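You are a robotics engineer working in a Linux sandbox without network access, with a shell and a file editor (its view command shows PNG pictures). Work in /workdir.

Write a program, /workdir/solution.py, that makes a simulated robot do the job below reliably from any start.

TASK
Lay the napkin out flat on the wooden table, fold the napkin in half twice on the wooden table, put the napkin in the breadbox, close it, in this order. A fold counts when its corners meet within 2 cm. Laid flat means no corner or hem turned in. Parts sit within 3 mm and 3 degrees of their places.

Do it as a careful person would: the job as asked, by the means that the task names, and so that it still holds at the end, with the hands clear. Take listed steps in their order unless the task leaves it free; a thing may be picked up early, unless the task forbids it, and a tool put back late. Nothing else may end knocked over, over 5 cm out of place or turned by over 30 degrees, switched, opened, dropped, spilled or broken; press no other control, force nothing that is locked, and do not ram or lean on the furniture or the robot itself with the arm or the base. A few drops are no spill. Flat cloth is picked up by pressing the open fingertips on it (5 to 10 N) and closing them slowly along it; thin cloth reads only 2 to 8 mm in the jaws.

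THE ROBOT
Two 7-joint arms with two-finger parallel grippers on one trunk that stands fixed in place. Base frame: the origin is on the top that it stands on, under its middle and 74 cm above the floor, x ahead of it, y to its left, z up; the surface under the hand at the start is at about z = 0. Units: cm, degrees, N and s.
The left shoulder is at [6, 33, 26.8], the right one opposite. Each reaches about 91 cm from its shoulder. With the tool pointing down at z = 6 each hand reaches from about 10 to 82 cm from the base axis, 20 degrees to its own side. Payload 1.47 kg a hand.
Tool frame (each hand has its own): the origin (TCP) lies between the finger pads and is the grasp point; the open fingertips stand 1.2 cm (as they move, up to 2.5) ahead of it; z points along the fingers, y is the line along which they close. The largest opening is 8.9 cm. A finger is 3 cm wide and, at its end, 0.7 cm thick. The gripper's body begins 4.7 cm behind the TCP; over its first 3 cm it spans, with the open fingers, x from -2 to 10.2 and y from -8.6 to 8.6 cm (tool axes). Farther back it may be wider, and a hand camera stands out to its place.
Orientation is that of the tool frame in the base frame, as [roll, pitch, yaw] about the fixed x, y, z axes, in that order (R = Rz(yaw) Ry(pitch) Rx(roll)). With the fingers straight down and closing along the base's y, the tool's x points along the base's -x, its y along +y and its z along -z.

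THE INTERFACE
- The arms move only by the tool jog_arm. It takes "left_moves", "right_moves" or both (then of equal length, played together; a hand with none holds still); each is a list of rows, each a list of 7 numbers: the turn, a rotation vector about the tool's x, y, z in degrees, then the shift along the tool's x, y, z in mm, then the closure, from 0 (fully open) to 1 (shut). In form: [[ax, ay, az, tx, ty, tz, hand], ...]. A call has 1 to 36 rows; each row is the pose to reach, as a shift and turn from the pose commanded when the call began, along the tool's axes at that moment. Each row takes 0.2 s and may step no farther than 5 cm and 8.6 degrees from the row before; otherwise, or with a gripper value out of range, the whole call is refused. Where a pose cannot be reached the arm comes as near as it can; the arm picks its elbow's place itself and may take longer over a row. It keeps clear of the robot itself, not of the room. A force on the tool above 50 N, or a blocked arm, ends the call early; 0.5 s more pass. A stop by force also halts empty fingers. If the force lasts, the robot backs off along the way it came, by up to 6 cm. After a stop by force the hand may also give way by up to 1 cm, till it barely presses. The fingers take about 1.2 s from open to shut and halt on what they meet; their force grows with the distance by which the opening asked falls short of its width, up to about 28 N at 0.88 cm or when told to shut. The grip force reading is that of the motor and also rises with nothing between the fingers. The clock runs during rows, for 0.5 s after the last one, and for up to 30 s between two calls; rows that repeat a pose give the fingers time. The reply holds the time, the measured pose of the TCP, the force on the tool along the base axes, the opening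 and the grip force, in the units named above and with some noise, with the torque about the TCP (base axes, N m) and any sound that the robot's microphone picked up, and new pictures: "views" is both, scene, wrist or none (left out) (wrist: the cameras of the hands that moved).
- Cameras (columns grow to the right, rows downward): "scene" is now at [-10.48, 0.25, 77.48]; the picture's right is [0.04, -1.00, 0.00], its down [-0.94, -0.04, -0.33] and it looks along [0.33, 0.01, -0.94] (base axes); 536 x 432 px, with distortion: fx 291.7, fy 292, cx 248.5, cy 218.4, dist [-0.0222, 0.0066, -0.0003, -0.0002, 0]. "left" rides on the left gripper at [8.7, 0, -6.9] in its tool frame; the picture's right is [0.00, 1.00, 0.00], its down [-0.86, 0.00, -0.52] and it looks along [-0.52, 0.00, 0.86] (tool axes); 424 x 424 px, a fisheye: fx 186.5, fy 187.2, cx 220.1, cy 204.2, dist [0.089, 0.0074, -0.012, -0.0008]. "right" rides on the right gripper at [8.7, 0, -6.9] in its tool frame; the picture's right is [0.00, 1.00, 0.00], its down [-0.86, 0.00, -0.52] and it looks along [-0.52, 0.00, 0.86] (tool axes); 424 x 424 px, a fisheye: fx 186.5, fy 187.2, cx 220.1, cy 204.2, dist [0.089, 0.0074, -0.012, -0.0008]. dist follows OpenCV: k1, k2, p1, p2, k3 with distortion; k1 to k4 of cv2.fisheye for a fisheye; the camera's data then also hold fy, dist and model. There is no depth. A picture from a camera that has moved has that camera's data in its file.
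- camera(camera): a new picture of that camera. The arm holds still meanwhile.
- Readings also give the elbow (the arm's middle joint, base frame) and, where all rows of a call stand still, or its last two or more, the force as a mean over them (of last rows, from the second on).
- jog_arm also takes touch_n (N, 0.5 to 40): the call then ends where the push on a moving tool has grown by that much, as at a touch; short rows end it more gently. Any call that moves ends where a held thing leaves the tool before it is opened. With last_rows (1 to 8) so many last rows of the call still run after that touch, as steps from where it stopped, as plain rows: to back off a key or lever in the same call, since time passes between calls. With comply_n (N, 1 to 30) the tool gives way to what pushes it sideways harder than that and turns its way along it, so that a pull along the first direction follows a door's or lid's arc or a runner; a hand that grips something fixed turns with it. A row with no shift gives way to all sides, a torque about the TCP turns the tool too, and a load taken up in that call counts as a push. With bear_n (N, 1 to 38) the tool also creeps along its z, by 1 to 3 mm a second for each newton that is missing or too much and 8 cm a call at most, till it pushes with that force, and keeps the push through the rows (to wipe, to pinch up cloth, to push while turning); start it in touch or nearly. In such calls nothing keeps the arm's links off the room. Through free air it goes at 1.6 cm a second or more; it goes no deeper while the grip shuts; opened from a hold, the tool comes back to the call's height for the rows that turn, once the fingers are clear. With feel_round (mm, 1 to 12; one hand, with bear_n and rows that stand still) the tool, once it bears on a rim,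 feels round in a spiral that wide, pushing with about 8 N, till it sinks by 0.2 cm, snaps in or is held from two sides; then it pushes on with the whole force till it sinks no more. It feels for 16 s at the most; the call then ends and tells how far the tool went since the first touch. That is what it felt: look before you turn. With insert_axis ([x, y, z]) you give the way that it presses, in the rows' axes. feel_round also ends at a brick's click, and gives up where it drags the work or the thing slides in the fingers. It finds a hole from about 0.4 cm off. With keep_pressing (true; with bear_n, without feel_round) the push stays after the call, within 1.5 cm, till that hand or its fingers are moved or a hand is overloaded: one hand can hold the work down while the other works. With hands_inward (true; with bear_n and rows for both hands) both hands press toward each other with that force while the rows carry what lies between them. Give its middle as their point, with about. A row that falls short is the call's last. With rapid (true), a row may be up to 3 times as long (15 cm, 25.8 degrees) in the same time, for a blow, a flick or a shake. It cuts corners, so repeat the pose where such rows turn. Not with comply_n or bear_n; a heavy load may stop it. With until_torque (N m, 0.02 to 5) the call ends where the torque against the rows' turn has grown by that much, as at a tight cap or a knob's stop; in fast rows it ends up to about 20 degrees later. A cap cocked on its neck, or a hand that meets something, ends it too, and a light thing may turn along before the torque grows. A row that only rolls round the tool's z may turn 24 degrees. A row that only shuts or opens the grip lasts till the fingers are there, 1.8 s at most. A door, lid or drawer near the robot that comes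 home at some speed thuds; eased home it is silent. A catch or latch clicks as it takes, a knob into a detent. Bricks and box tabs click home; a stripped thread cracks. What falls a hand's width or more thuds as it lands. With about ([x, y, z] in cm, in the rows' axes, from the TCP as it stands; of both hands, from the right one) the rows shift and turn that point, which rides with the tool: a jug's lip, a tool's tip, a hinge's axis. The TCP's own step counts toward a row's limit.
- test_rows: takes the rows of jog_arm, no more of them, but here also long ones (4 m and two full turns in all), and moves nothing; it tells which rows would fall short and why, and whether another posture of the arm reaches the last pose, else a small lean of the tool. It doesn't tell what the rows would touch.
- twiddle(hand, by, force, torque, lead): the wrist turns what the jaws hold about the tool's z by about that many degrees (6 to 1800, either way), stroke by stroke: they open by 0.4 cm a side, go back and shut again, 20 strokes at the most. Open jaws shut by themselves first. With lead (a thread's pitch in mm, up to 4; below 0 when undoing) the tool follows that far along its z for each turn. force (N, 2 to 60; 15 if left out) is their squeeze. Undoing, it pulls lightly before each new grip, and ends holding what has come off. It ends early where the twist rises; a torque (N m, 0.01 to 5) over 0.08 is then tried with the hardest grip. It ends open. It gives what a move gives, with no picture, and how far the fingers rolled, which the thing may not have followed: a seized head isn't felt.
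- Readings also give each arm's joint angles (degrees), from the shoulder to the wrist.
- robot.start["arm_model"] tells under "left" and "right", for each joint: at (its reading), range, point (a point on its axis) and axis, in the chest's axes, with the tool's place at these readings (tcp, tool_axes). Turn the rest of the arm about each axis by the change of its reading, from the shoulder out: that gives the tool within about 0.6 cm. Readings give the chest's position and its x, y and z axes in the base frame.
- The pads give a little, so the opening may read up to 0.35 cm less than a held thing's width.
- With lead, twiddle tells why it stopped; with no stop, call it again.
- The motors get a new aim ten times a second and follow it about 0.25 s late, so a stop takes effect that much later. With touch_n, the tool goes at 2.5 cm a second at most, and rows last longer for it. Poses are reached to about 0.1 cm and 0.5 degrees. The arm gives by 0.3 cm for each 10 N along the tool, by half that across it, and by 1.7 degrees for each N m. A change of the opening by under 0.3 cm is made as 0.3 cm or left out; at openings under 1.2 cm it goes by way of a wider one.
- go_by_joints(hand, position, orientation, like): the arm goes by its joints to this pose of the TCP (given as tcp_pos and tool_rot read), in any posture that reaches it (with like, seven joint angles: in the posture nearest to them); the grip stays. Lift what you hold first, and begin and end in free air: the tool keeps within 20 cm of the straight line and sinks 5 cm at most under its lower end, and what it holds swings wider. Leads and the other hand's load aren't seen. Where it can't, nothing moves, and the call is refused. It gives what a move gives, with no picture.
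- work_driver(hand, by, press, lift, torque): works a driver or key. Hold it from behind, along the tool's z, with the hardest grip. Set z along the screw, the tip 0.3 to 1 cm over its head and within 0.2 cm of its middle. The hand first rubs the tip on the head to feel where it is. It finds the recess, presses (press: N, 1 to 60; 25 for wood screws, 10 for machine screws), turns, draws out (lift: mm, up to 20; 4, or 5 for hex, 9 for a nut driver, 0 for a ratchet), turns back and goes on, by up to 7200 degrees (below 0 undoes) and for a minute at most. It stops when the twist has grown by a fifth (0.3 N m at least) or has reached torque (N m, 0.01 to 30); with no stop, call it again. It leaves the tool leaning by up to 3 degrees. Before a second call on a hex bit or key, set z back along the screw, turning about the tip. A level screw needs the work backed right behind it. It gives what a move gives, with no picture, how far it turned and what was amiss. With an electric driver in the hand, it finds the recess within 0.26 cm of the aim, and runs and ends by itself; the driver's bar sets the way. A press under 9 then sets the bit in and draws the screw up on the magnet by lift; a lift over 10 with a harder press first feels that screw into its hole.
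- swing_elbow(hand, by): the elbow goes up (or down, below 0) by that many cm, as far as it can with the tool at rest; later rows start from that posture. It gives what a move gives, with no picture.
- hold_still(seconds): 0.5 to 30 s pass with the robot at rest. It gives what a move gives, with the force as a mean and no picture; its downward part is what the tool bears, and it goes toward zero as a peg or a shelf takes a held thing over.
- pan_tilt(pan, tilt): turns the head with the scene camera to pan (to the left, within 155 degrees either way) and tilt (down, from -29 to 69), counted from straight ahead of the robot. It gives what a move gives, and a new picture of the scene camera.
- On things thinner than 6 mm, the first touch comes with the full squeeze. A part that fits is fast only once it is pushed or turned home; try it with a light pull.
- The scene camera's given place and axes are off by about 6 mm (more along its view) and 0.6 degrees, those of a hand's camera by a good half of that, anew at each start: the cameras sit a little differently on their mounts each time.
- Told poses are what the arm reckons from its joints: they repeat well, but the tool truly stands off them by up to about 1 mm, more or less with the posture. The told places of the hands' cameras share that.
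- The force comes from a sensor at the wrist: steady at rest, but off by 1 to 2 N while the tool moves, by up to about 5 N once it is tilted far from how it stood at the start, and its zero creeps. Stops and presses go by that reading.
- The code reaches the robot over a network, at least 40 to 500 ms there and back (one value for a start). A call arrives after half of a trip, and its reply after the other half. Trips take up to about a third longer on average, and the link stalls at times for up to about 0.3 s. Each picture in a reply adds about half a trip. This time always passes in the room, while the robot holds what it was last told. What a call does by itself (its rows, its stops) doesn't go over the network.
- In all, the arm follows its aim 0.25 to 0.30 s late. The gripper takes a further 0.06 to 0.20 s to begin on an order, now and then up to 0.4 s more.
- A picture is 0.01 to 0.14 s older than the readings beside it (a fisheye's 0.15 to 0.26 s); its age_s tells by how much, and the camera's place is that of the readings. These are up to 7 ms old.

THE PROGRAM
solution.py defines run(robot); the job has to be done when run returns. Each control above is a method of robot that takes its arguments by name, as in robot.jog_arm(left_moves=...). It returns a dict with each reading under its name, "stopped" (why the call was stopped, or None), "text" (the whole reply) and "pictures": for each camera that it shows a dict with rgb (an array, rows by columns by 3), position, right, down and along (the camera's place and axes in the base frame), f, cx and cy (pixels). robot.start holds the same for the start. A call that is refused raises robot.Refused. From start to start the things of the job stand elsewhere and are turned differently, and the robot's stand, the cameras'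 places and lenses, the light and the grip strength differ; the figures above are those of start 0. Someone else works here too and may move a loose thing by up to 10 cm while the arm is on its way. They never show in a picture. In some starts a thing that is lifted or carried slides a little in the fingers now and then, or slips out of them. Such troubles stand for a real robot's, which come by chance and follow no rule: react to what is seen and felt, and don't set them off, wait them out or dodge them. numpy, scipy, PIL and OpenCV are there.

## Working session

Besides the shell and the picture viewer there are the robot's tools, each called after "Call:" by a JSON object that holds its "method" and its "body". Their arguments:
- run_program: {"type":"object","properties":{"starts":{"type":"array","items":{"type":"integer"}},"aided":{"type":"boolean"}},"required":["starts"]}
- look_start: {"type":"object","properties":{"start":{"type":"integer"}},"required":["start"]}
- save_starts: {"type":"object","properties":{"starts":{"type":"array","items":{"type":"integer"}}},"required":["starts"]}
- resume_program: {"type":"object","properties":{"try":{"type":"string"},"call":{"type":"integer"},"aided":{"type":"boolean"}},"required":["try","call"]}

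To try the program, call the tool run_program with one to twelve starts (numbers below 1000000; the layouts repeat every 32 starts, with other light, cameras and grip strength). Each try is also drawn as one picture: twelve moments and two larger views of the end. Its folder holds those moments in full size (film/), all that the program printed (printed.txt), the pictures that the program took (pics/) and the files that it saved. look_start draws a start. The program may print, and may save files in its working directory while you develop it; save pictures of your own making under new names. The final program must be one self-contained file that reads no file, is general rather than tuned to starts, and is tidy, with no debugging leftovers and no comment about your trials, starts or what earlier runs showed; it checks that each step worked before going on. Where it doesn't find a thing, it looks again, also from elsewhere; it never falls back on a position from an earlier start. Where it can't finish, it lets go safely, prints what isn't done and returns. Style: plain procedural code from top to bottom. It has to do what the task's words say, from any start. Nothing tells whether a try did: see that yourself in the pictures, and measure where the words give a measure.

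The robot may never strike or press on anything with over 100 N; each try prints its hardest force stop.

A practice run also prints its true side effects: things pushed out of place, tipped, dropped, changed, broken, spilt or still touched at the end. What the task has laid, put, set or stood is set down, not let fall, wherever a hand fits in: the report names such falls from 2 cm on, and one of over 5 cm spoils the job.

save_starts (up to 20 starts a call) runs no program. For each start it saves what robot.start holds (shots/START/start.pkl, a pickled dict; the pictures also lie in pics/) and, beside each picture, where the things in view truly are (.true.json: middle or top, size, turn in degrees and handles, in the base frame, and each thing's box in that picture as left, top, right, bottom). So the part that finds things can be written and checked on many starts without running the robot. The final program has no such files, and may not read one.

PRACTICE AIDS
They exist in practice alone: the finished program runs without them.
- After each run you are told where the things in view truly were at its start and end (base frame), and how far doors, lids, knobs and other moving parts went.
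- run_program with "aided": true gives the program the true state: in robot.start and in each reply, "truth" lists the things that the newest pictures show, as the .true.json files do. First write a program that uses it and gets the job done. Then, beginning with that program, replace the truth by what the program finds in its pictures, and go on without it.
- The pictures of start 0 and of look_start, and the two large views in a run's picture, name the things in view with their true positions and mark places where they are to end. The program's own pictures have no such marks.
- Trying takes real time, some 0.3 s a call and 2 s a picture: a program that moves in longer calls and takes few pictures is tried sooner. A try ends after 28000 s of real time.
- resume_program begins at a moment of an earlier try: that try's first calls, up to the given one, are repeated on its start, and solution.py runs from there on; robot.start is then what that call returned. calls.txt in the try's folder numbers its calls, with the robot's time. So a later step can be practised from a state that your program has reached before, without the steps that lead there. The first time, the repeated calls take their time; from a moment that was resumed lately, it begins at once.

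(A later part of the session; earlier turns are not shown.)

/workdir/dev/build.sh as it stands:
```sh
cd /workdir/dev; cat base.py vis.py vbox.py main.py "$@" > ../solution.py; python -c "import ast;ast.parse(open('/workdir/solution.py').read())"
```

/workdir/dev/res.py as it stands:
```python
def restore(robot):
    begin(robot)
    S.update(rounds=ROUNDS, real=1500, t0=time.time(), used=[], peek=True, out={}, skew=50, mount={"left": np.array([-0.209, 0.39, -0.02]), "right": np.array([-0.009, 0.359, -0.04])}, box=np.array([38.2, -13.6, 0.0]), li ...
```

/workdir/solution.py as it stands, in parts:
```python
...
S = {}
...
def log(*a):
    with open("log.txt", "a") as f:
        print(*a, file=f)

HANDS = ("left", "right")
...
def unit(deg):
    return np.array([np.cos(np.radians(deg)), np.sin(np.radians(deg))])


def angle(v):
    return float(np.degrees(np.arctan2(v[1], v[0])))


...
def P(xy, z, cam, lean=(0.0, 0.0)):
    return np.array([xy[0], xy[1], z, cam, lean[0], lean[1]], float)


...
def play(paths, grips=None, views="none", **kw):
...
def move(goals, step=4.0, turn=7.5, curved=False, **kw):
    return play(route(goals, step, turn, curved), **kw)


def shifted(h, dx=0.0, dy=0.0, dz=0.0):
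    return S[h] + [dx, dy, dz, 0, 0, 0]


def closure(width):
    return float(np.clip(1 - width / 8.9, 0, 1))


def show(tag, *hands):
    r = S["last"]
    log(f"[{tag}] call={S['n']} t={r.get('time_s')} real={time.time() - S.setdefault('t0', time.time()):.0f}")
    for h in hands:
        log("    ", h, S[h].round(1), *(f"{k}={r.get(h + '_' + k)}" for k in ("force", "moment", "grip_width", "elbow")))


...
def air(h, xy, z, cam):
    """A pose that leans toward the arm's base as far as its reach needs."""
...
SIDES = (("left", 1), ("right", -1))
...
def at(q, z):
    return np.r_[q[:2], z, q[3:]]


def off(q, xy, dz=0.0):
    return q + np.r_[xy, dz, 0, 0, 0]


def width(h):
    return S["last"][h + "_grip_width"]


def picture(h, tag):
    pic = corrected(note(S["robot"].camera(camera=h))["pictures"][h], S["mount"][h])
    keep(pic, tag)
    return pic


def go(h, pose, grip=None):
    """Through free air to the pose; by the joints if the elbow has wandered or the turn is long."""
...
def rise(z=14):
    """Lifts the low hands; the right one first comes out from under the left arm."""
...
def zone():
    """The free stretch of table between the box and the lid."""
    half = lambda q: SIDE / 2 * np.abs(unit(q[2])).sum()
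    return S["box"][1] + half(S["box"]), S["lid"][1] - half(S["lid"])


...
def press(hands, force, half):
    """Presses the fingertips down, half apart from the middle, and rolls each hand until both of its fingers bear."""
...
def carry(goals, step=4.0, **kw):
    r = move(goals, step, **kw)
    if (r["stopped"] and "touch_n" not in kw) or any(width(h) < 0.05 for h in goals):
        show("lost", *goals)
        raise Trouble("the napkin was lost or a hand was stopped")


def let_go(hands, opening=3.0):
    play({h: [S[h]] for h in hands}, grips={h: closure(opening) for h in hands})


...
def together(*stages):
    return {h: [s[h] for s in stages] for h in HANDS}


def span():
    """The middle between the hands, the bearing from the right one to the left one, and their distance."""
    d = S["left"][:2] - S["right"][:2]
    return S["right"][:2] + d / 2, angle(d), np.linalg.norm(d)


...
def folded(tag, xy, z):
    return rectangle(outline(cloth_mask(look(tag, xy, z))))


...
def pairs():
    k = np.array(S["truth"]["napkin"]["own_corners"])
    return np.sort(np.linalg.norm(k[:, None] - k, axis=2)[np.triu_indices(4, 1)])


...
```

```bash
cd /workdir/dev; sed -n 350,400p main.py; cat vis.py vbox.py; cat res.py mkres.py
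```

```text
    if widest > gap + 1:
        r = move(stage(high, 35, 1, gap - widest), 0.25, touch_n=2.5)
        log("   stretch", round(gap, 1), "to", round(span()[2], 1), "of", round(widest, 1), bool(r["stopped"])); show("taut", *HANDS)
        gap = span()[2] - 0.6 * bool(r["stopped"])
    end = centre + [side * (CLOTH / 2 - BITE * unit(np.mean(list(skews.values())))[0]), max(0, 13 - gap / 2)]
    end[0] = max(end[0], 22)
    hang = np.array([max(21.5, end[0] - 32) if side > 0 else S["edge"] + 3, end[1]])
    carry(together(stage(hang, 36, 1), stage(hang, 36, 1)), 3)
    show("hang", *HANDS); nap()
    path = ((0, 34.5), (0.08, 32.5), (0.22, 29.5), (0.53, 20), (0.84, 9)) if side > 0 else ((0, 25), (0.22, 17), (0.7, 8))
    carry(together(*[stage(hang + (end - hang) * t, z, 1) for t, z in path], stage(end - [side * 1.3, 0], 5, 1, 0.2), stage(end, 3.4, 1, 0), stage(end, 3.4, 1, 0)), 3)
    show("down", *HANDS); peek("d", ["left"])
    unpinch(HANDS)


def corner_near(rim, guess, out, span=7.0):
    """Where the two edges that leave a corner meet, or None if they aren't seen."""
    normals, levels = [], []
    for side in (1, -1):
        t, n = unit(out + 180 + 45 * side), unit(out - 45 * side)
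        s, d = (rim - guess) @ t, (rim - guess) @ n
        near = (s > 2.5) & (s < span) & (np.abs(d) < np.minimum(s - 0.5, 3.5))
        if near.sum() < 10:
            return None
        normals.append(n)
        levels.append(guess @ n + np.median(d[near]))
    return np.linalg.solve(normals, levels)


def rectangle(rim):
    """The corners of a roughly oblong rim by their bearings, its yaw, its four sides, and how far each corner's tip falls short."""
    if len(rim) < 100:
        raise Trouble("the napkin is not in sight")
    box = cv2.boxPoints(cv2.minAreaRect(rim.astype(np.float32))).astype(float)
    yaw = wrap(angle(box[1] - box[0]), 90)
    corners, short = {}, {}
    for out in (45, 135, -135, -45):
        c = box[np.argmax(box @ unit(out + yaw))]
        for _ in range(2):
            better = corner_near(rim, c, out + yaw, 9)
            c = c if better is None else better
        corners[out], short[out] = c, c @ unit(out + yaw) - (rim @ unit(out + yaw)).max()
    c = np.array(list(corners.values()))
    sides = np.linalg.norm(c - np.roll(c, -1, 0), axis=1)
    area = cv2.contourArea(rim.astype(np.float32))
    dent = max(cv2.pointPolygonTest(c.astype(np.float32), tuple(map(float, p)), True) for p in rim[::3])
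    log("   rect", {k: v.round(1).tolist() for k, v in corners.items()}, "yaw", round(yaw), "sides", sides.round(1), "short", np.round(list(short.values()), 1), "area", round(area), "dent", round(dent, 1))
    return {"corners": corners, "yaw": yaw, "sides": sides, "short": short, "area": area, "dent": dent}


def lies_open(r):
RES = 0.2
X0, X1, Y0, Y1 = -24.0, 72.0, -50.0, 100.0
GX, GY = np.meshgrid(np.arange(X1, X0, -RES), np.arange(Y1, Y0, -RES), indexing="ij")


def project(pic, pts):
    d = np.asarray(pts, float) - pic["position"]
    x, y, z = d @ pic["right"], d @ pic["down"], d @ pic["along"]
    k = pic["dist"]
    if pic["model"] == "fisheye":
        r = np.hypot(x, y) + 1e-9
        th = np.arctan2(r, z)
        s = th * (1 + k[0] * th**2 + k[1] * th**4 + k[2] * th**6 + k[3] * th**8) / r
        a, b, ok = x * s, y * s, th < 1.06
    else:
        zz = np.maximum(z, 1e-3)
        x, y = x / zz, y / zz
        r2 = np.minimum(x * x + y * y, 4.0)
        s = 1 + k[0] * r2 + k[1] * r2**2 + k[4] * r2**3
        a = x * s + 2 * k[2] * x * y + k[3] * (r2 + 2 * x * x)
        b = y * s + k[2] * (r2 + 2 * y * y) + 2 * k[3] * x * y
        ok = z > 1
    u, v = pic["f"] * a + pic["cx"], pic["fy"] * b + pic["cy"]
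    h, w = pic["rgb"].shape[:2]
    return u, v, ok & (u > 1) & (u < w - 2) & (v > 1) & (v < h - 2)


def to_xy(cols_rows):
    p = np.asarray(cols_rows, float)
    return np.stack([X1 - p[..., 1] * RES, Y1 - p[..., 0] * RES], -1)


def to_px(xy):
    p = np.asarray(xy, float)
    return np.stack([(Y1 - p[..., 1]) / RES, (X1 - p[..., 0]) / RES], -1)


def sample(img, xy):
    p = to_px(xy).astype(np.float32)
    q = p.reshape(-1, 1, 2) if p.ndim != 3 else p
    return cv2.remap(img.astype(np.float32), q[..., 0], q[..., 1], cv2.INTER_LINEAR).reshape(p.shape[:-1])


def disc(cm):
    n = 2 * int(round(cm / RES)) + 1
    return cv2.getStructuringElement(cv2.MORPH_ELLIPSE, (n, n))


def own_hand(pic):
    """Pixels of a hand camera that show its own fingers or housing."""
    g = cv2.GaussianBlur(pic["rgb"].max(2).astype(np.float32), (0, 0), 0.8)
    hide = np.zeros(g.shape, np.uint8)
    if pic["model"] == "fisheye":
        hide[215:] = g[215:] < 0.36 * np.percentile(g[40:300, 100:330], 70)
        hide = cv2.dilate(cv2.morphologyEx(hide, cv2.MORPH_OPEN, np.ones((5, 5), np.uint8)), np.ones((5, 5), np.uint8))
        hide[322:] = 1
    return hide


def top_view(pic, z=0.15):
    u, v, ok = project(pic, np.stack([GX, GY, np.full_like(GX, z)], -1))
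    u, v = u.astype(np.float32), v.astype(np.float32)
    ok &= cv2.remap(own_hand(pic), u, v, cv2.INTER_NEAREST) == 0
    src = pic["rgb"].astype(np.float32)
    rgb = cv2.GaussianBlur(cv2.remap(cv2.GaussianBlur(src, (0, 0), 0.5), u, v, cv2.INTER_LINEAR), (0, 0), 0.7)
    log = np.log(rgb + 2)
    red, yellow = log[..., 0] - log[..., 1], log[..., 1] - log[..., 2]
    on = ok & (GX > -10) & (GX < 52) & (GY > -45) & (GY < 80)
    bright = on & (log[..., 1] > np.percentile(log[..., 1][on], 30))
    wood = bright & (yellow > np.percentile(yellow[bright], 80) - 0.1)
    wood &= red < np.percentile(red[wood], 30) + 0.06
    return {"rgb": rgb, "ok": ok, "red": red - np.median(red[wood]), "yellow": yellow - np.median(yellow[wood]), "light": log[..., 1] - np.median(log[..., 1][wood]), "eye": np.array(pic["position"])}


def cloth_mask(view):
    checks = (view["ok"] & (view["red"] > 0.36) & (view["yellow"] < -0.1 + 0.15 * view["red"])).astype(np.uint8)
    checks = cv2.morphologyEx(checks, cv2.MORPH_OPEN, np.ones((2, 2), np.uint8))
    if checks.sum() < 30:
        return np.zeros_like(checks)
    near = cv2.dilate(checks, disc(3.0)) > 0
    inner = (cv2.dilate(checks, disc(1.0)) > 0) & (cv2.erode(near.astype(np.uint8), disc(3.0)) > 0) | (checks > 0)
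    cloth = np.median(view["yellow"][inner])
    wood = (view["ok"] & ~near & (view["yellow"] > cloth + 0.06) & (view["red"] < 0.09)).astype(np.float32)
    level = (cloth + (cv2.GaussianBlur(view["yellow"] * wood, (0, 0), 12)) / (cv2.GaussianBlur(wood, (0, 0), 12) + 1e-3)) / 2
    mask = (view["ok"] & near & ((view["yellow"] < level) & (GX < S.get("edge", X1) - 0.4) | (checks > 0))).astype(np.uint8)
    mask = cv2.morphologyEx(cv2.morphologyEx(mask, cv2.MORPH_CLOSE, disc(0.4)), cv2.MORPH_OPEN, np.ones((3, 3), np.uint8))
    n, labels = cv2.connectedComponents(mask)
    best = np.argmax(np.bincount(labels[checks > 0], minlength=n)[1:]) + 1
    rim = max(cv2.findContours((labels == best).astype(np.uint8), cv2.RETR_EXTERNAL, cv2.CHAIN_APPROX_NONE)[0], key=len)
    return cv2.drawContours(np.zeros_like(mask), [rim], 0, 1, -1)


def outline(mask):
    """The mask's rim as points 0.2 cm apart, counterclockwise seen from above."""
    rims = cv2.findContours(mask, cv2.RETR_EXTERNAL, cv2.CHAIN_APPROX_NONE)[0]
    if not rims:
        return np.zeros((0, 2))
    p = to_xy(max(rims, key=len)[:, 0])
    if np.sum(p[:, 0] * np.roll(p[:, 1], -1) - p[:, 1] * np.roll(p[:, 0], -1)) < 0:
        p = p[::-1]
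    p = (p + np.roll(p, 1, 0) + np.roll(p, -1, 0)) / 3
    p = np.vstack([p, p[:1]])
    s = np.r_[0, np.cumsum(np.linalg.norm(np.diff(p, axis=0), axis=1))]
    t = np.arange(0, s[-1], 0.2)
    return np.stack([np.interp(t, s, p[:, 0]), np.interp(t, s, p[:, 1])], -1)


CHECK = 2.8


def weave(view, mask, centres, spread=1.5):
    """Direction (modulo 90 degrees) and strength of the check pattern round each centre."""
    off = np.stack(np.meshgrid(*[np.arange(-3.2, 3.3, 0.4)] * 2), -1).reshape(-1, 2)
    pts = centres[:, None] + off
    w = sample(cv2.erode(mask, disc(0.2)), pts) * np.exp(-(off**2).sum(1) / (2 * spread**2))
    val = np.minimum(sample(view["red"], pts), 0.7)
    total = w.sum(1, keepdims=True) + 1e-6
    val = (val - (val * w).sum(1, keepdims=True) / total) * w / total
    turns = np.arange(0, 180, 3.0)
    amp = np.abs(val @ np.exp(2j * np.pi / CHECK * off @ unit(turns)))
    both = np.sqrt(amp[:, :30] * amp[:, 30:]) + (amp[:, :30] + amp[:, 30:]) / 2
    return turns[both.argmax(1)], both.max(1)


def survey(view, mask):
    """The rim with, for each point, its heading, its bend, and whether it runs along the weave as a hem does."""
    o = outline(mask)
    ahead, behind = np.roll(o, -6, 0) - o, o - np.roll(o, 6, 0)
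    heading = np.degrees(np.arctan2(*(ahead + behind).T[::-1]))
    ahead, behind = np.roll(o, -12, 0) - np.roll(o, -2, 0), np.roll(o, 2, 0) - np.roll(o, 12, 0)
    bend = wrap(np.degrees(np.arctan2(*ahead.T[::-1]) - np.arctan2(*behind.T[::-1])))
    grain, strength = weave(view, mask, o + 1.3 * unit(heading + 90).T)
    seen = sample(cv2.erode(view["ok"].astype(np.uint8), disc(0.6)), o) > 0.5
    skew = wrap(heading - grain, 90)
    return {"rim": o, "heading": heading, "bend": bend, "skew": skew, "strength": strength, "seen": seen, "hem": seen & (np.abs(skew) < 17) & (strength > 0.06)}


def hem_from(sv, i, way):
    """Index of the farthest rim point up to which a hem runs from the corner i."""
    n = len(sv["rim"])
    end, misses = i, 0
    for k in range(6, min(190, n // 2)):
        j = (i + way * k) % n
        if sv["hem"][j]:
            end, misses = j, max(0, misses - 1)
        else:
            misses += 1
        if misses > 11 or (k > 12 and abs(sv["bend"][j]) > 50):
            break
    return end


def tips(sv, least=50):
    """Convex points of the rim, each with the two hems that leave it."""
    b, o = sv["bend"], sv["rim"]
    found = []
    for i in np.flatnonzero((b > least) & sv["seen"]):
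        if b[i] < np.roll(b, 10 - i)[:21].max():
            continue
        ends = [hem_from(sv, i, way) for way in (1, -1)]
        found.append({"i": i, "at": o[i], "bend": b[i], "ends": ends, "runs": [float(np.linalg.norm(o[j] - o[i])) for j in ends],
                      "out": angle(o[i] - (o[(i + 12) % len(o)] + o[i - 12]) / 2)})
    return found


SIDE, RIM, PLATE, KNOB = 24.0, 5.0, 1.2, 3.0


def brown_mask(view):
    cloth = cv2.dilate(cloth_mask(view), disc(0.4)) > 0
    brown = view["ok"] & ~cloth & (view["red"] > 0.035) & (view["red"] - 0.2 * view["light"] > 0.13) & (view["light"] < -0.1)
    return brown.astype(np.float32), view["ok"] & ~cloth


def find_square(view, top, near):
    """Best place of a brown square block of this height, as (score, [x, y, yaw]); the view is one of the table's plane."""
    tone = 4 * np.clip(view["red"], 0, 0.3) - 0.5 * np.clip(view["light"], -1.6, 0.3)
    tone[view["yellow"] + view["red"] < -0.2] = 0
    tone[~brown_mask(view)[1]] = np.nan
    eye = view["eye"]
    along = np.linspace(-11, 11, 12)

    def score(centres, yaw):
        total = 0
        for k in range(4):
            n, t = unit(yaw + 90 * k), unit(yaw + 90 * k + 90)
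            p = centres[:, None] + n * SIDE / 2 + along[:, None] * t
            z = np.where((eye[:2] - centres) @ n > SIDE / 2, 0, top)[:, None, None]
            p = eye[:2] + (p - eye[:2]) * eye[2] / (eye[2] - z)
            total = total + np.nan_to_num(np.clip(sample(tone, p - 0.7 * n) - sample(tone, p + 0.7 * n), -0.3, 0.6), nan=0.1).mean(1) / 4
        return total

    best = (0.0, np.r_[near[:2], 0.0])
    for reach, step, turns in ((12, 1.0, np.arange(-45, 45, 5.0)), (1, 0.2, np.arange(-4, 4.1, 1))):
        grid = best[1][:2] + np.stack(np.meshgrid(*[np.arange(-reach, reach + 0.01, step)] * 2), -1).reshape(-1, 2)
        for yaw in best[1][2] + turns:
            s = score(grid, yaw)
            if s.max() > best[0]:
                best = (float(s.max()), np.r_[grid[s.argmax()], wrap(yaw, 90)])
    return best


def find_knob(view, near=None, reach=14):
    """The grey spot with brown wood all round it, as (score, place)."""
    def ring(img, inner, outer):
        kernel = disc(outer).astype(np.float32)
        if inner:
            m = int(round((outer - inner) / RES))
            kernel[m:-m, m:-m] -= disc(inner)
        return cv2.filter2D(img.astype(np.float32), -1, kernel / kernel.sum())
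    brown, seen = brown_mask(view)
    grey = np.where(view["ok"], np.clip(-(view["red"] + 0.5 * view["yellow"]) * 5 + 0.2, 0, 1), 0)
    around = ring(brown, 2.6, 6.0) / (ring(view["ok"], 2.6, 6.0) + 0.05)
    score = ring(grey, 0, 1.6) * np.clip((around - 0.45) / 0.3, 0, 1)
    if near is not None:
        score = score * (np.hypot(GX - near[0], GY - near[1]) < reach)
    i = np.unravel_index(score.argmax(), score.shape)
    w = grey * (np.hypot(GX - GX[i], GY - GY[i]) < 2.4) + 1e-12
    return float(score[i]), np.array([(GX * w).sum(), (GY * w).sum()]) / w.sum()


def far_edge(view, y0, y1):
    """Where the table ends between these two y, or None."""
    cols = (GY[0] > y0) & (GY[0] < y1)
    bare = view["ok"] & (cloth_mask(view) == 0)
    step = 0
    for level in (view["light"], 2 * view["yellow"]):
        level = np.where(bare, level, np.nan)[:, cols]
        step = step + np.nan_to_num(np.minimum(np.abs(np.roll(level, -4, 0) - np.roll(level, 4, 0)), 0.6)).mean(1) * (GX[:, 0] > 40)
    w = np.maximum(step - 0.6 * step.max(), 0) * (np.abs(GX[:, 0] - GX[step.argmax(), 0]) < 2)
    return float(w @ GX[:, 0] / w.sum()) if step.max() > 0.15 else None


def fit_square(pic, centre, yaw, z):
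    """Fits a square's top to its edges in the picture: x, y, yaw, height and the slopes along x and y, or None."""
    logs = np.log(cv2.GaussianBlur(pic["rgb"].astype(np.float32), (0, 0), 0.7) + 2)
    tone = 3 * (logs[..., 0] - logs[..., 1]) - logs[..., 1]
    tone[cv2.dilate(own_hand(pic), np.ones((3, 3), np.uint8)) > 0] = np.nan
    eye = np.array(pic["position"])
    fit = np.array([*centre, yaw, z, 0.0, 0.0])
    for reach in (2.4, 1.2, 0.8, 0.8):
        d = np.linspace(-reach, reach, 49)
        rows, gaps, sides = [], [], []
        for k in range(4):
            n, t = unit(fit[2] + 90 * k), unit(fit[2] + 90 * k + 90)
            for s in np.linspace(-10.5, 10.5, 22):
                p = n * (SIDE / 2 + d[:, None, None]) + t * (s + np.linspace(-0.4, 0.4, 5)[:, None])
                u, v, ok = project(pic, np.dstack([p + fit[:2], fit[3] + p @ np.radians(fit[4:])]))
                line = np.where(ok, cv2.remap(tone, u.astype(np.float32), v.astype(np.float32), cv2.INTER_LINEAR), np.nan).mean(1)
                lo, hi = np.flatnonzero(np.r_[True, np.isnan(line[:24])])[-1], 24 + np.flatnonzero(np.r_[np.isnan(line[24:]), True])[0]
                if lo > 19 or hi < 30:
                    continue
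                rise = line[lo:hi] - line[hi - 3:hi].mean()
                inside = np.flatnonzero(rise > 0.45)
                if len(inside) < 3 or inside[-1] > len(rise) - 5:
                    continue
                j = inside[-1] + np.argmax(rise[inside[-1]:] < 0.3)
                edge = np.interp(0.3, rise[[j, j - 1]], d[lo:hi][[j, j - 1]])
                p = n * SIDE / 2 + t * s
                lever = n @ (p + fit[:2] - eye[:2]) / (eye[2] - fit[3])
                weight = 1 / (1 + max(lever, 0.5) ** 2)
                rows.append(weight * np.array([*n, -np.radians(s), lever, *(lever * np.radians(p))]))
                gaps.append(weight * edge)
                sides.append(k)
        if np.sum(np.bincount(sides, minlength=4) >= 5) < 3:
            return None
        rows, gaps, w = np.array(rows), np.array(gaps), np.ones(len(gaps))
        prior = np.diag([0, 0, 0, 0.05, 0.015, 0.015]) * (reach / 0.8) ** 2
        for _ in range(6):
            step = np.linalg.lstsq(np.vstack([rows * w[:, None], prior]), np.r_[gaps * w, prior @ (np.r_[fit[:3], z, 0, 0] - fit)], rcond=None)[0]
            miss = np.abs(gaps - rows @ step)
            w = 1 / np.sqrt(1 + (miss / (2 * np.median(miss) + 0.005)) ** 2)
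        fit = fit + step
    return fit if np.median(miss) < 0.05 else None


def mount_error(pic):
    """How far a hand camera truly sits from its told place (right, down, along), from the outlines of its own open fingertips."""
    edges = [((x, 4.44, 1.2), (0, -0.7, 0.7)) for x in np.linspace(-1.1, 1.0, 8)]
    edges += [((1.5, y, 1.2), (0.7, 0, 0.7)) for y in np.linspace(4.65, 4.95, 8)]
    edges += [((1.5, 5.14, z), (0.4, 0.9, 0)) for z in np.linspace(0.2, 0.9, 8)]
    at, out = (np.vstack([a, a * [1, -1, 1]]) for a in np.array(edges).transpose(1, 0, 2))
    tool = np.array([[0, 1, 0], [-0.856, 0, -0.517], [-0.517, 0, 0.856]])
    lens = {**pic, "position": np.zeros(3), "right": np.eye(3)[0], "down": np.eye(3)[1], "along": np.eye(3)[2]}
    grey = np.minimum(pic["rgb"].max(2), np.percentile(pic["rgb"].max(2)[230:270, 180:260], 30)).astype(np.float32)
    best = np.zeros(3)
    for reach, gap, blur in ((1.4, 0.2, 1.5), (0.3, 0.1, 1.0), (0.08, 0.1, 1.0)):
        img = cv2.GaussianBlur(grey, (0, 0), blur)
        grid = best + np.stack(np.meshgrid(*[np.linspace(-reach, reach, 15)] * 3), -1).reshape(-1, 3)
        score = 0
        for side in (1, -1):
            u, v, _ = project(lens, (at + side * gap * out - [8.7, 0, -6.9]) @ tool.T - grid[:, None])
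            score = score + side * cv2.remap(img, u.astype(np.float32), v.astype(np.float32), cv2.INTER_LINEAR).mean(1)
        best = grid[score.argmax()]
    return best - MOUNT_BIAS, score.max() / grey.max()


MOUNT_BIAS = np.array([0.02, -0.19, 0.42])


def corrected(pic, error):
    return {**pic, "position": np.array(pic["position"]) + error @ np.array([pic["right"], pic["down"], pic["along"]])}


def restore(robot):
    begin(robot)
    S.update(rounds=ROUNDS, real=1500, t0=time.time(), used=[], peek=True, out={}, skew=50, mount={"left": np.array([-0.209, 0.39, -0.02]), "right": np.array([-0.009, 0.359, -0.04])}, box=np.array([38.2, -13.6, 0.0]), lid=np.array([39.272, 66.91, -0.034]), edge=54.36)
import pickle,sys,numpy as np
d=pickle.load(open(sys.argv[1],'rb'))['S']
f=lambda a:np.round(a,3).tolist()
open('res.py','w').write(f'''

def restore(robot):
    begin(robot)
    S.update(rounds=ROUNDS, real=1500, t0=time.time(), used=[], peek=True, out={{}}, skew=50, mount={{"left": np.array({f(d["mount"]["left"])}), "right": np.array({f(d["mount"]["right"])})}}, box=np.array({f(d["box"])}), lid=np.array({f(d["lid"])}), edge={d["edge"]:.2f})
''')
```

Call:
{"method": "resume_program", "body": {"try": "039_start0", "call": 213, "aided": true}}

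```text
start 0: the program ran to its end; ended at 558 s after 47 calls; force stops 0; side effects: none; picture: runs/040_start0/film.png
truly, at the start (base frame, cm): napkin middle [7.6, 58.5, 1.8], its own corners [[5.6, 62.8, 0.1], [13.8, 66.0, 1.2], [14.9, 55.0, 0.4], [-1.5, 51.3, 0.1]], 27% lying open; wooden table top [15.3, 16.0, 0.0], turned -90.0 degrees; breadbox inside top [38.3, -14.0, 0.6], turned 90.0 degrees; breadbox lid middle [39.3, 58.0, 2.1], turned 90.0 degrees; breadbox middle [38.3, -14.0, 2.5], turned 90.0 degrees
truly, at the end (base frame, cm): napkin middle [37.5, -14.3, 1.4], its own corners [[46.6, -11.1, 0.7], [44.4, -6.3, 0.9], [46.6, -5.1, 0.7], [44.3, -5.1, 0.7]], 25% lying open; wooden table top [15.3, 16.0, 0.0], turned -90.0 degrees; breadbox inside top [38.3, -14.0, 0.6], turned 90.0 degrees; breadbox lid middle [39.2, 66.9, 2.1], turned 90.0 degrees; breadbox middle [38.3, -14.0, 2.5], turned 90.0 degrees
```

```bash
cd /workdir/runs/040_start0; grep -v "^     \(left\|right\)" log.txt | cut -c1-260; ls *.pkl
```

```text
[Aend] call=2 t=475.1 real=4
     napkin [[17.9, 21.5, 0.1], [52.2, 22.6, 0.1], [53.1, 22.6, 0.1], [18.8, 21.4, 0.1]] 0.51 1.1 apart [ 0.9  0.9 33.4 34.3 34.3 35.2]
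   rect {45: [52.6, 22.8], 135: [18.1, 21.9], -135: [18.8, 4.9], -45: [53.0, 5.7]} yaw 1 sides [34.6 17.  34.3 17.1] short [0.6 0.3 0.4 0.3] area 585 dent 0.4
  == Xo gap 33.06 w 2.63 8.88 k0 [17.9 21.5  0.1] rel0 [[34.3, 1.1, 0.0], [35.2, 1.1, 0.0], [0.9, -0.1, 0.0]] d12 [0.9 0.  0. ] top 1.1
     press left 0.49 z 2.67
     press left -0.81 z 2.66
     press left 0.90 z 2.68
     press left -0.73 z 2.67
     press left 1.08 z 2.66
  == Xc gap 32.95 w 0.2 8.88 k0 [19.7 22.3  0.1] rel0 [[31.1, 0.4, 0.0], [33.3, 0.2, 0.0], [-0.1, -0.6, 0.0]] d12 [ 2.2 -0.2  0. ] top 1.8
  == Xm gap 31.48 w 0.2 8.88 k0 [20.4 22.3  0.1] rel0 [[29.1, 0.5, 0.0], [32.6, 0.2, 0.0], [-0.8, -0.7, 0.0]] d12 [ 3.5 -0.3  0. ] top 1.7
  == Xr gap 31.42 w 3.0 8.88 k0 [20.  22.3  0.1] rel0 [[29.6, 0.5, 0.0], [33.0, 0.2, 0.0], [-0.7, -0.7, 0.0]] d12 [ 3.4 -0.3  0. ] top 1.6
   spots {'left': array([35.32777146, 22.81776985]), 'right': array([35.91375685,  5.12144232])} 91.9
     press left 0.23 z 2.38 right -0.64 z 2.40
     press left 0.49 z 2.36 right 0.53 z 2.36
     press left -0.29 z 2.39 right -0.19 z 2.37
  == Bo gap 17.52 w 5.24 5.24 k0 [20.  22.3  0.1] rel0 [[29.6, 0.5, 0.0], [33.1, 0.2, 0.0], [-0.7, -0.7, 0.0]] d12 [ 3.5 -0.3  0. ] top 1.6
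[ridge] call=28 t=522.7 real=205
  == Bp gap 17.38 w 0.76 0.28 k0 [21.7 22.3  0.1] rel0 [[26.3, 0.7, 0.0], [29.8, 0.5, 0.0], [-0.2, -0.3, 0.0]] d12 [ 3.5 -0.2  0. ] top 3.0
   SHORT right 0.7054680997449508 [ 57.4   3.6  20.  -89.9   0.    0. ] [ 57.4   3.4  19.3 -89.9   0.2   0.1] ["left joints allow a turn about the tool's z of: [310.0, -70.0]", "right joints allow a turn about the tool's z of: [50.0, -330.0]"]
  == Bh gap 17.85 w 0.25 0.2 k0 [55.6 17.7  1.8] rel0 [[2.2, 2.0, 2.1], [2.5, 3.1, -0.5], [2.1, 3.0, 1.2]] d12 [ 0.3  1.1 -2.6] top 19.1
  == Bd gap 17.69 w 0.28 0.25 k0 [49.7 15.3  0.1] rel0 [[-1.2, 3.9, 0.1], [0.4, 5.1, 0.0], [-1.9, 5.0, 0.0]] d12 [ 1.6  1.2 -0.1] top 3.0
  == Bo2 gap 17.89 w 2.21 2.24 k0 [49.7 15.3  0.1] rel0 [[-1.2, 3.8, 0.1], [0.4, 5.0, 0.0], [-2.0, 5.0, 0.0]] d12 [ 1.6  1.2 -0.1] top 3.0
  == Bc2 gap 17.87 w 0.25 0.25 k0 [49.6 15.3  0.1] rel0 [[-1.2, 3.8, 0.1], [0.3, 5.0, 0.0], [-2.0, 5.0, 0.0]] d12 [ 1.5  1.2 -0.1] top 3.0
  == Ch gap 17.29 w 0.2 0.25 k0 [ 51.8 -11.4   5.6] rel0 [[1.5, 4.4, 2.5], [2.2, 5.9, 1.0], [1.0, 5.9, 2.6]] d12 [ 0.7  1.5 -1.5] top 24.5
  == Cd gap 17.74 w 0.2 0.25 k0 [ 46.6 -11.1   0.7] rel0 [[-2.3, 4.8, 0.2], [0.0, 6.0, 0.0], [-2.3, 6.0, 0.0]] d12 [ 2.3  1.2 -0.2] top 4.0
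     napkin [[46.6, -11.1, 0.7], [44.4, -6.3, 0.9], [46.6, -5.1, 0.7], [44.3, -5.1, 0.7]] 0.25 3.7 apart [1.2 2.3 2.5 5.3 6.  6.4]
k002_Aend.pkl
k006_Xo.pkl
k013_Xc.pkl
k015_Xm.pkl
k018_Xr.pkl
k027_Bo.pkl
k029_Bp.pkl
k031_Bh.pkl
k033_Bd.pkl
k035_Bo2.pkl
k037_Bc2.pkl
k039_Ch.pkl
k041_Cd.pkl
k047_stowed.pkl
```

```bash
cd /workdir; python dev/raw.py /tmp/a.png 4 60,60,380,340 1.2 runs/040_start0/k0{06,13,15,18,27,29,31,33,39,41,47}*.pkl; cat dev/raw.py
```

```text
exec(open('/workdir/dev/tools.py').read())
import sys
# raw.py out cols crop(x0,y0,x1,y1) scale files...
out,cols,crop,scale=sys.argv[1],int(sys.argv[2]),[int(a) for a in sys.argv[3].split(',')],float(sys.argv[4])
ims=[]
for f in sys.argv[5:]:
    d=pickle.load(open(f,'rb')); im=d['pic']['rgb'][crop[1]:crop[3],crop[0]:crop[2]]
    im=cv2.resize(im,None,fx=scale,fy=scale,interpolation=cv2.INTER_CUBIC)
    t=(d['truth'] or {}).get('napkin')
    if t:
        u,v,ok=project(d['pic'],t['own_corners'])
        for a,b in zip(u,v): cv2.circle(im,(int((a-crop[0])*scale),int((b-crop[1])*scale)),4,(0,0,255),1)
    cv2.putText(im,f.split('/')[-2].split('_')[-1]+' '+f.split('/')[-1][:-4],(3,14),0,0.5,(0,255,255),1); ims.append(im)
save(out,grid(ims,cols))
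```

View /tmp/a.png

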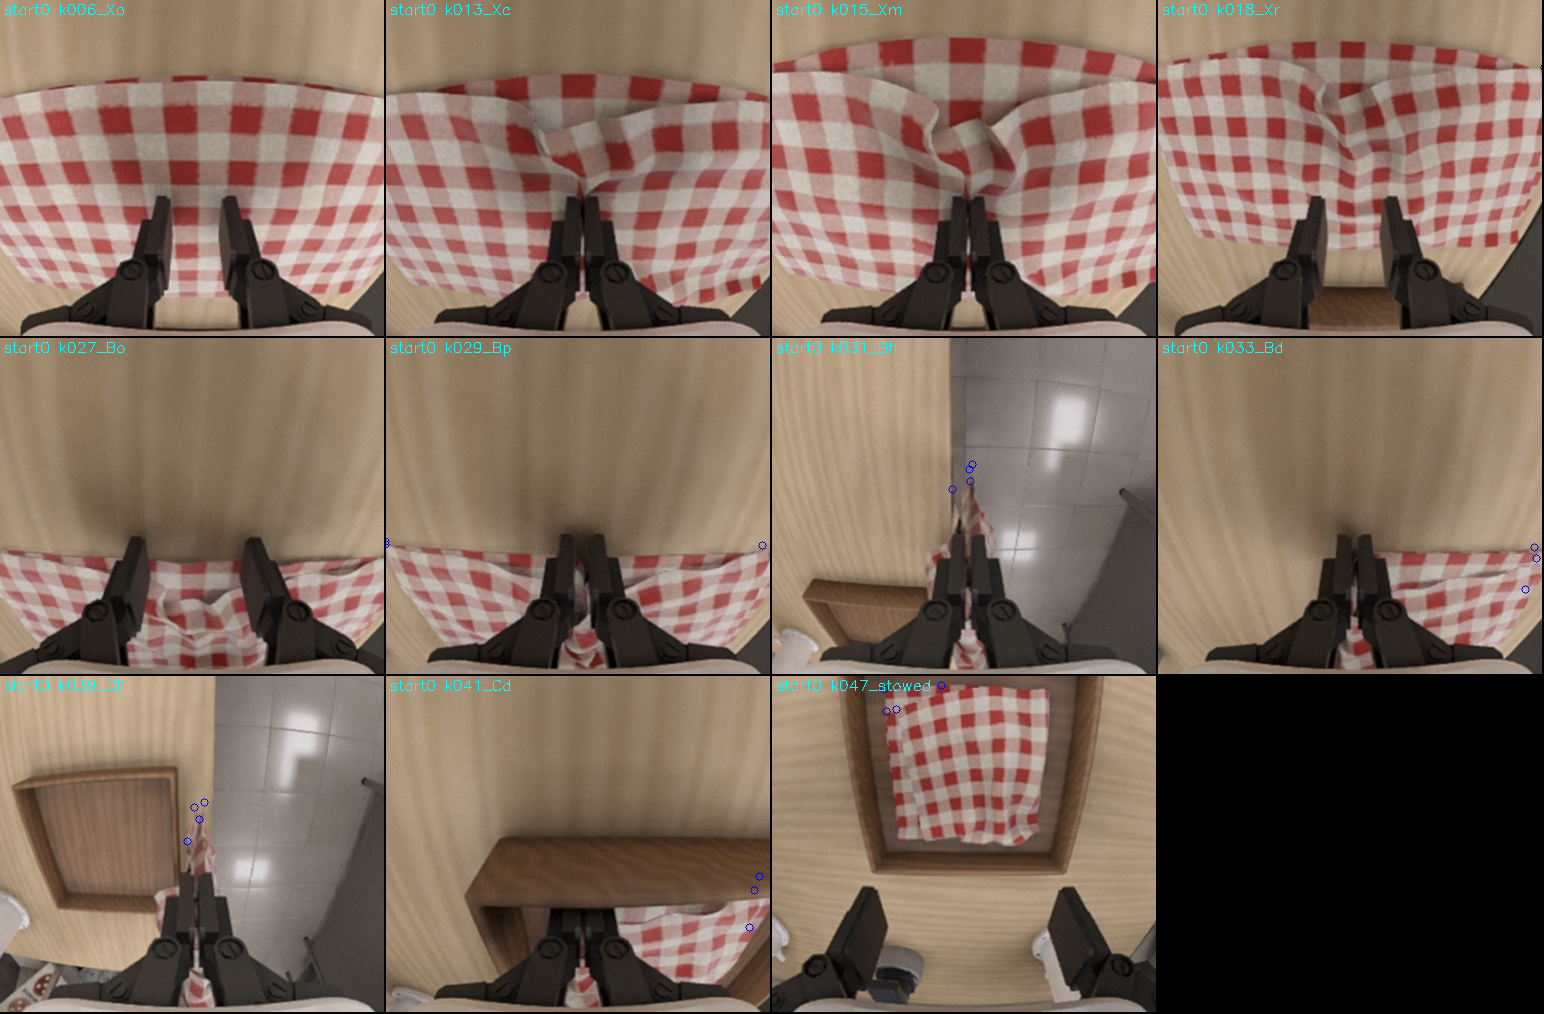

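```bash
cd /workdir/dev; cat > r9.py <<'EOF'


def state(tag, h="left"):
    picture(h, tag)
    k = np.array(S["truth"]["napkin"]["own_corners"])
    log("  ==", tag, "call", S["n"], "gap %.2f" % span()[2], "w", width("left"), width("right"), "k0", k[0], "rel0", (k[1:] - k[0]).round(1).tolist(), "d12", (k[2] - k[1]).round(1), "top", S["truth"]["napkin"]["top_z"], "max", pairs()[5].round(1))


def ahead_of_tcp(w):
    return 2.5 - 1.3 * (w / 8.9) ** 2.5


def blade(xy, z, out, w, lean=42):
    """The left hand leaning outward, with the upper corner of one fingertip over xy and the lower one at the height z."""
    c, s = unit(lean)
    e = ahead_of_tcp(w)
    return P(xy + unit(out) * (e * s + 1.5 * c) + unit(out + 90) * (w / 2 + 0.35), z + e * c + 1.5 * s, out + 180, lean * unit(out))


def rigid():
    (mid, line, gap), start = span(), {h: S[h].copy() for h in HANDS}
    def stage(xy, dz, to, pull=0.3, level=0.0):
        poses = {}
        for h, s in SIDES:
            q, turn = start[h], to - line
            p = np.asarray(xy, float) + s * unit(to) * (gap + pull) / 2
            lean = unit(angle(q[4:]) + turn) * np.linalg.norm(q[4:]) if h == "left" else air(h, p, q[2] + dz, 0)[4:]
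            poses[h] = P(p, q[2] + dz - level * (h == "left"), q[3] + turn, lean)
        return poses
    return stage


def run(robot):
    restore(robot)
    S["peek"] = False
    try:
        x, y = S["edge"] - 18, zone()[0] + 8
        r = folded("Aend", [x - 2, y + 8], 24)
        ends = {h: (r["corners"][45 * s] + r["corners"][135 * s]) / 2 for h, s in SIDES}
        line = angle(ends["left"] - ends["right"])
        rise(11)
        go("left", P(ends["left"] - 1.7 * unit(line), 11, line + 180), closure(8.6))
        go("right", P(ends["right"] - 0.2 * unit(line), 11, line + 180), closure(5.2))
        move({"left": at(S["left"], 2.2), "right": at(S["right"], 3.0)}, 2)
        press(HANDS, 8, 4)
        state("Bo")
        play({h: [S[h]] * 8 for h in HANDS}, grips={"left": [closure(w) for w in list(np.linspace(8.6, 4.0, 7)[1:]) + [4.0] * 2], "right": [closure(w) for w in list(np.linspace(5.2, 0, 7)[1:]) + [0] * 2]}, bear_n=8)
        state("Bg")
        move({"right": shifted("right", dz=0.4), "left": shifted("left", dz=5)}, 1.5)
        state("Bu")
        hem = ends["left"]
        move({"left": blade(hem + 6 * unit(line), 2, line, 4.0)})
        state("Bv")
        move({"left": blade(hem + 1.0 * unit(line), 0.25, line, 4.0)}, 2)
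        state("Bw"); show("w", "left")
        move({"left": blade(hem - 1.3 * unit(line), 0.2, line, 4.0)}, 0.6)
        state("Bi")
        ws = [3.2, 2.4, 1.6, 0.8, 0, 0, 0]
        play({"left": [blade(hem - 1.3 * unit(line), 0.2, line, w) for w in ws]}, grips={"left": [closure(w) for w in ws]})
        state("Bp")
        (mid, line, _), stage = span(), rigid()
        x, y = S["edge"], zone()[0] + 16
        carry(together(stage(mid, 16.5, line, level=0.6), stage([x + 3, y], 17.5, 90, level=0.6), stage([x + 3, y], 17.5, 90, level=0.6)), 2.5)
        state("Bh")
        carry(together(*[stage([x + s, y], z, 90, level=lv) for s, z, lv in ((3, 6.5, 0.6), (-1, 4, 0.6), (-8, 2.1, 0.6), (-20, 0.6, 0.5))]), 2)
        state("Bd")
        let_go(HANDS, 2.0)
        move({"left": [off(S["left"], [-2, 0]), off(S["left"], [-2.5, 3], 1), off(S["left"], [-2.5, 5], 8)], "right": [off(S["right"], [-2, 0], 1), off(S["right"], [-3, 0], 2), off(S["right"], [-4, 0], 8)]}, 1.5)
        state("Br")
        folded("Bend", [x - 16, y], 18)
    except Trouble as e:
        log("   TROUBLE:", e)
EOF
sh build.sh res.py r9.py; python -c "import ast;ast.parse(open('/workdir/solution.py').read())"
```

```text
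(no output)
```

Call:
{"method": "resume_program", "body": {"try": "039_start0", "call": 213, "aided": true}}

```text
start 0: the program ran to its end; ended at 524 s after 29 calls; force stops 0; side effects: none; picture: runs/041_start0/film.png
truly, at the start (base frame, cm): napkin middle [7.6, 58.5, 1.8], its own corners [[5.6, 62.8, 0.1], [13.8, 66.0, 1.2], [14.9, 55.0, 0.4], [-1.5, 51.3, 0.1]], 27% lying open; wooden table top [15.3, 16.0, 0.0], turned -90.0 degrees; breadbox inside top [38.3, -14.0, 0.6], turned 90.0 degrees; breadbox lid middle [39.3, 58.0, 2.1], turned 90.0 degrees; breadbox middle [38.3, -14.0, 2.5], turned 90.0 degrees
truly, at the end (base frame, cm): napkin middle [40.7, 14.7, 0.6], its own corners [[45.6, 23.5, 0.1], [48.4, 24.4, 0.1], [52.7, 20.9, 0.1], [46.1, 22.9, 0.1]], 29% lying open; wooden table top [15.3, 16.0, 0.0], turned -90.0 degrees; breadbox inside top [38.3, -14.0, 0.6], turned 90.0 degrees; breadbox lid middle [39.2, 66.9, 2.1], turned 90.0 degrees; breadbox middle [38.3, -14.0, 2.5], turned 90.0 degrees
```

```bash
cd /workdir/runs/041_start0; cat log.txt | cut -c1-260; cd /workdir;  python dev/raw.py /tmp/a.png 4 60,60,380,340 1.2 runs/041_start0/k*_B*.pkl
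```

```text
[Aend] call=2 t=475.1 real=3
     napkin [[17.9, 21.5, 0.1], [52.2, 22.6, 0.1], [53.1, 22.6, 0.1], [18.8, 21.4, 0.1]] 0.51 1.1 apart [ 0.9  0.9 33.4 34.3 34.3 35.2]
   rect {45: [52.6, 22.7], 135: [18.0, 21.9], -135: [18.7, 4.8], -45: [53.0, 5.7]} yaw 1 sides [34.6 17.  34.3 17. ] short [0.5 0.3 0.4 0.3] area 585 dent 0.4
     press left -0.43 z 1.51 right 0.02 z 2.40
  == Bo call 7 gap 15.55 w 8.68 5.24 k0 [18.  21.5  0.1] rel0 [[34.2, 1.1, 0.0], [35.1, 1.1, 0.0], [0.8, -0.1, 0.0]] d12 [0.9 0.  0. ] top 1.0 max 35.1
  == Bg call 9 gap 15.55 w 4.17 0.2 k0 [20.9 21.9  0.1] rel0 [[28.2, 2.3, 0.0], [29.1, 2.4, 0.0], [0.8, -0.2, 0.0]] d12 [0.9 0.1 0. ] top 3.8 max 29.2
   STOPPED: stopped in row 4 (left hand): the held thing left the tool; the commanded pose is now the measured one ('right', array([ 36.,   6.,   4., -88.,  -1.,  -3.]), [18.31, -24.11, 52.39], [28.0, 21.2, 23.6, 126.7, -13.4, 31.2, 148.9]) ('left', array([ 35
  == Bu call 11 gap 15.48 w 4.0 0.2 k0 [20.7 21.6  0.1] rel0 [[28.6, 2.7, 0.0], [29.5, 2.8, 0.0], [0.7, -0.1, 0.0]] d12 [0.9 0.1 0. ] top 3.3 max 29.6
  == Bv call 13 gap 25.47 w 4.0 0.2 k0 [20.7 21.6  0.1] rel0 [[28.6, 2.7, 0.0], [29.5, 2.8, 0.0], [0.7, -0.1, 0.0]] d12 [0.9 0.1 0. ] top 3.4 max 29.6
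  == Bw call 15 gap 20.43 w 4.0 0.2 k0 [20.7 21.6  0.1] rel0 [[28.6, 2.7, 0.0], [29.5, 2.8, 0.0], [0.7, -0.1, 0.0]] d12 [0.9 0.1 0. ] top 3.4 max 29.6
[w] call=15 t=497.5 real=97
     left [ 32.8  25.8   2.8 -88.2  -1.1  41.9] force=[-1.0, 0.6, -0.3] moment=[-0.03, -0.07, 0.14] grip_width=4.0 elbow=[11.71, 33.61, 56.01]
  == Bi call 17 gap 18.27 w 4.0 0.2 k0 [20.7 21.6  0.1] rel0 [[28.6, 2.7, 0.0], [29.5, 2.8, 0.0], [0.7, -0.1, 0.0]] d12 [0.9 0.1 0. ] top 3.4 max 29.6
  == Bp call 19 gap 18.19 w 0.2 0.2 k0 [21.8 22.6  0.1] rel0 [[27.5, 1.7, 0.0], [28.4, 1.8, 0.0], [0.4, -0.4, 0.0]] d12 [0.9 0.1 0. ] top 4.0 max 28.5
  == Bh call 21 gap 18.43 w 0.2 0.2 k0 [57.7 21.9  4.2] rel0 [[-0.5, 1.4, 1.0], [1.5, -3.5, -5.5], [0.0, -0.6, 0.2]] d12 [ 2.  -4.9 -6.5] top 20.9 max 8.4
  == Bd call 23 gap 18.60 w 0.2 0.2 k0 [45.5 23.6  0.1] rel0 [[3.1, 0.8, 0.0], [7.3, -2.7, 0.0], [0.5, -0.6, 0.0]] d12 [ 4.2 -3.5  0. ] top 4.1 max 7.8
  == Br call 26 gap 23.73 w 1.99 1.99 k0 [45.6 23.5  0.1] rel0 [[2.8, 0.9, 0.0], [7.1, -2.6, 0.0], [0.5, -0.6, 0.0]] d12 [ 4.3 -3.5  0. ] top 2.2 max 7.6
[Bend] call=29 t=523.5 real=219
     napkin [[45.6, 23.5, 0.1], [48.4, 24.4, 0.1], [52.7, 20.9, 0.1], [46.1, 22.9, 0.1]] 0.29 2.2 apart [0.8 2.7 2.9 5.5 6.9 7.6]
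   rect {45: [51.6, 24.3], 135: [30.4, 22.6], -135: [32.0, 5.1], -45: [51.7, 6.3]} yaw 3 sides [21.3 17.6 19.7 18. ] short [2.4 0.1 0.2 0.6] area 353 dent 2.6
```

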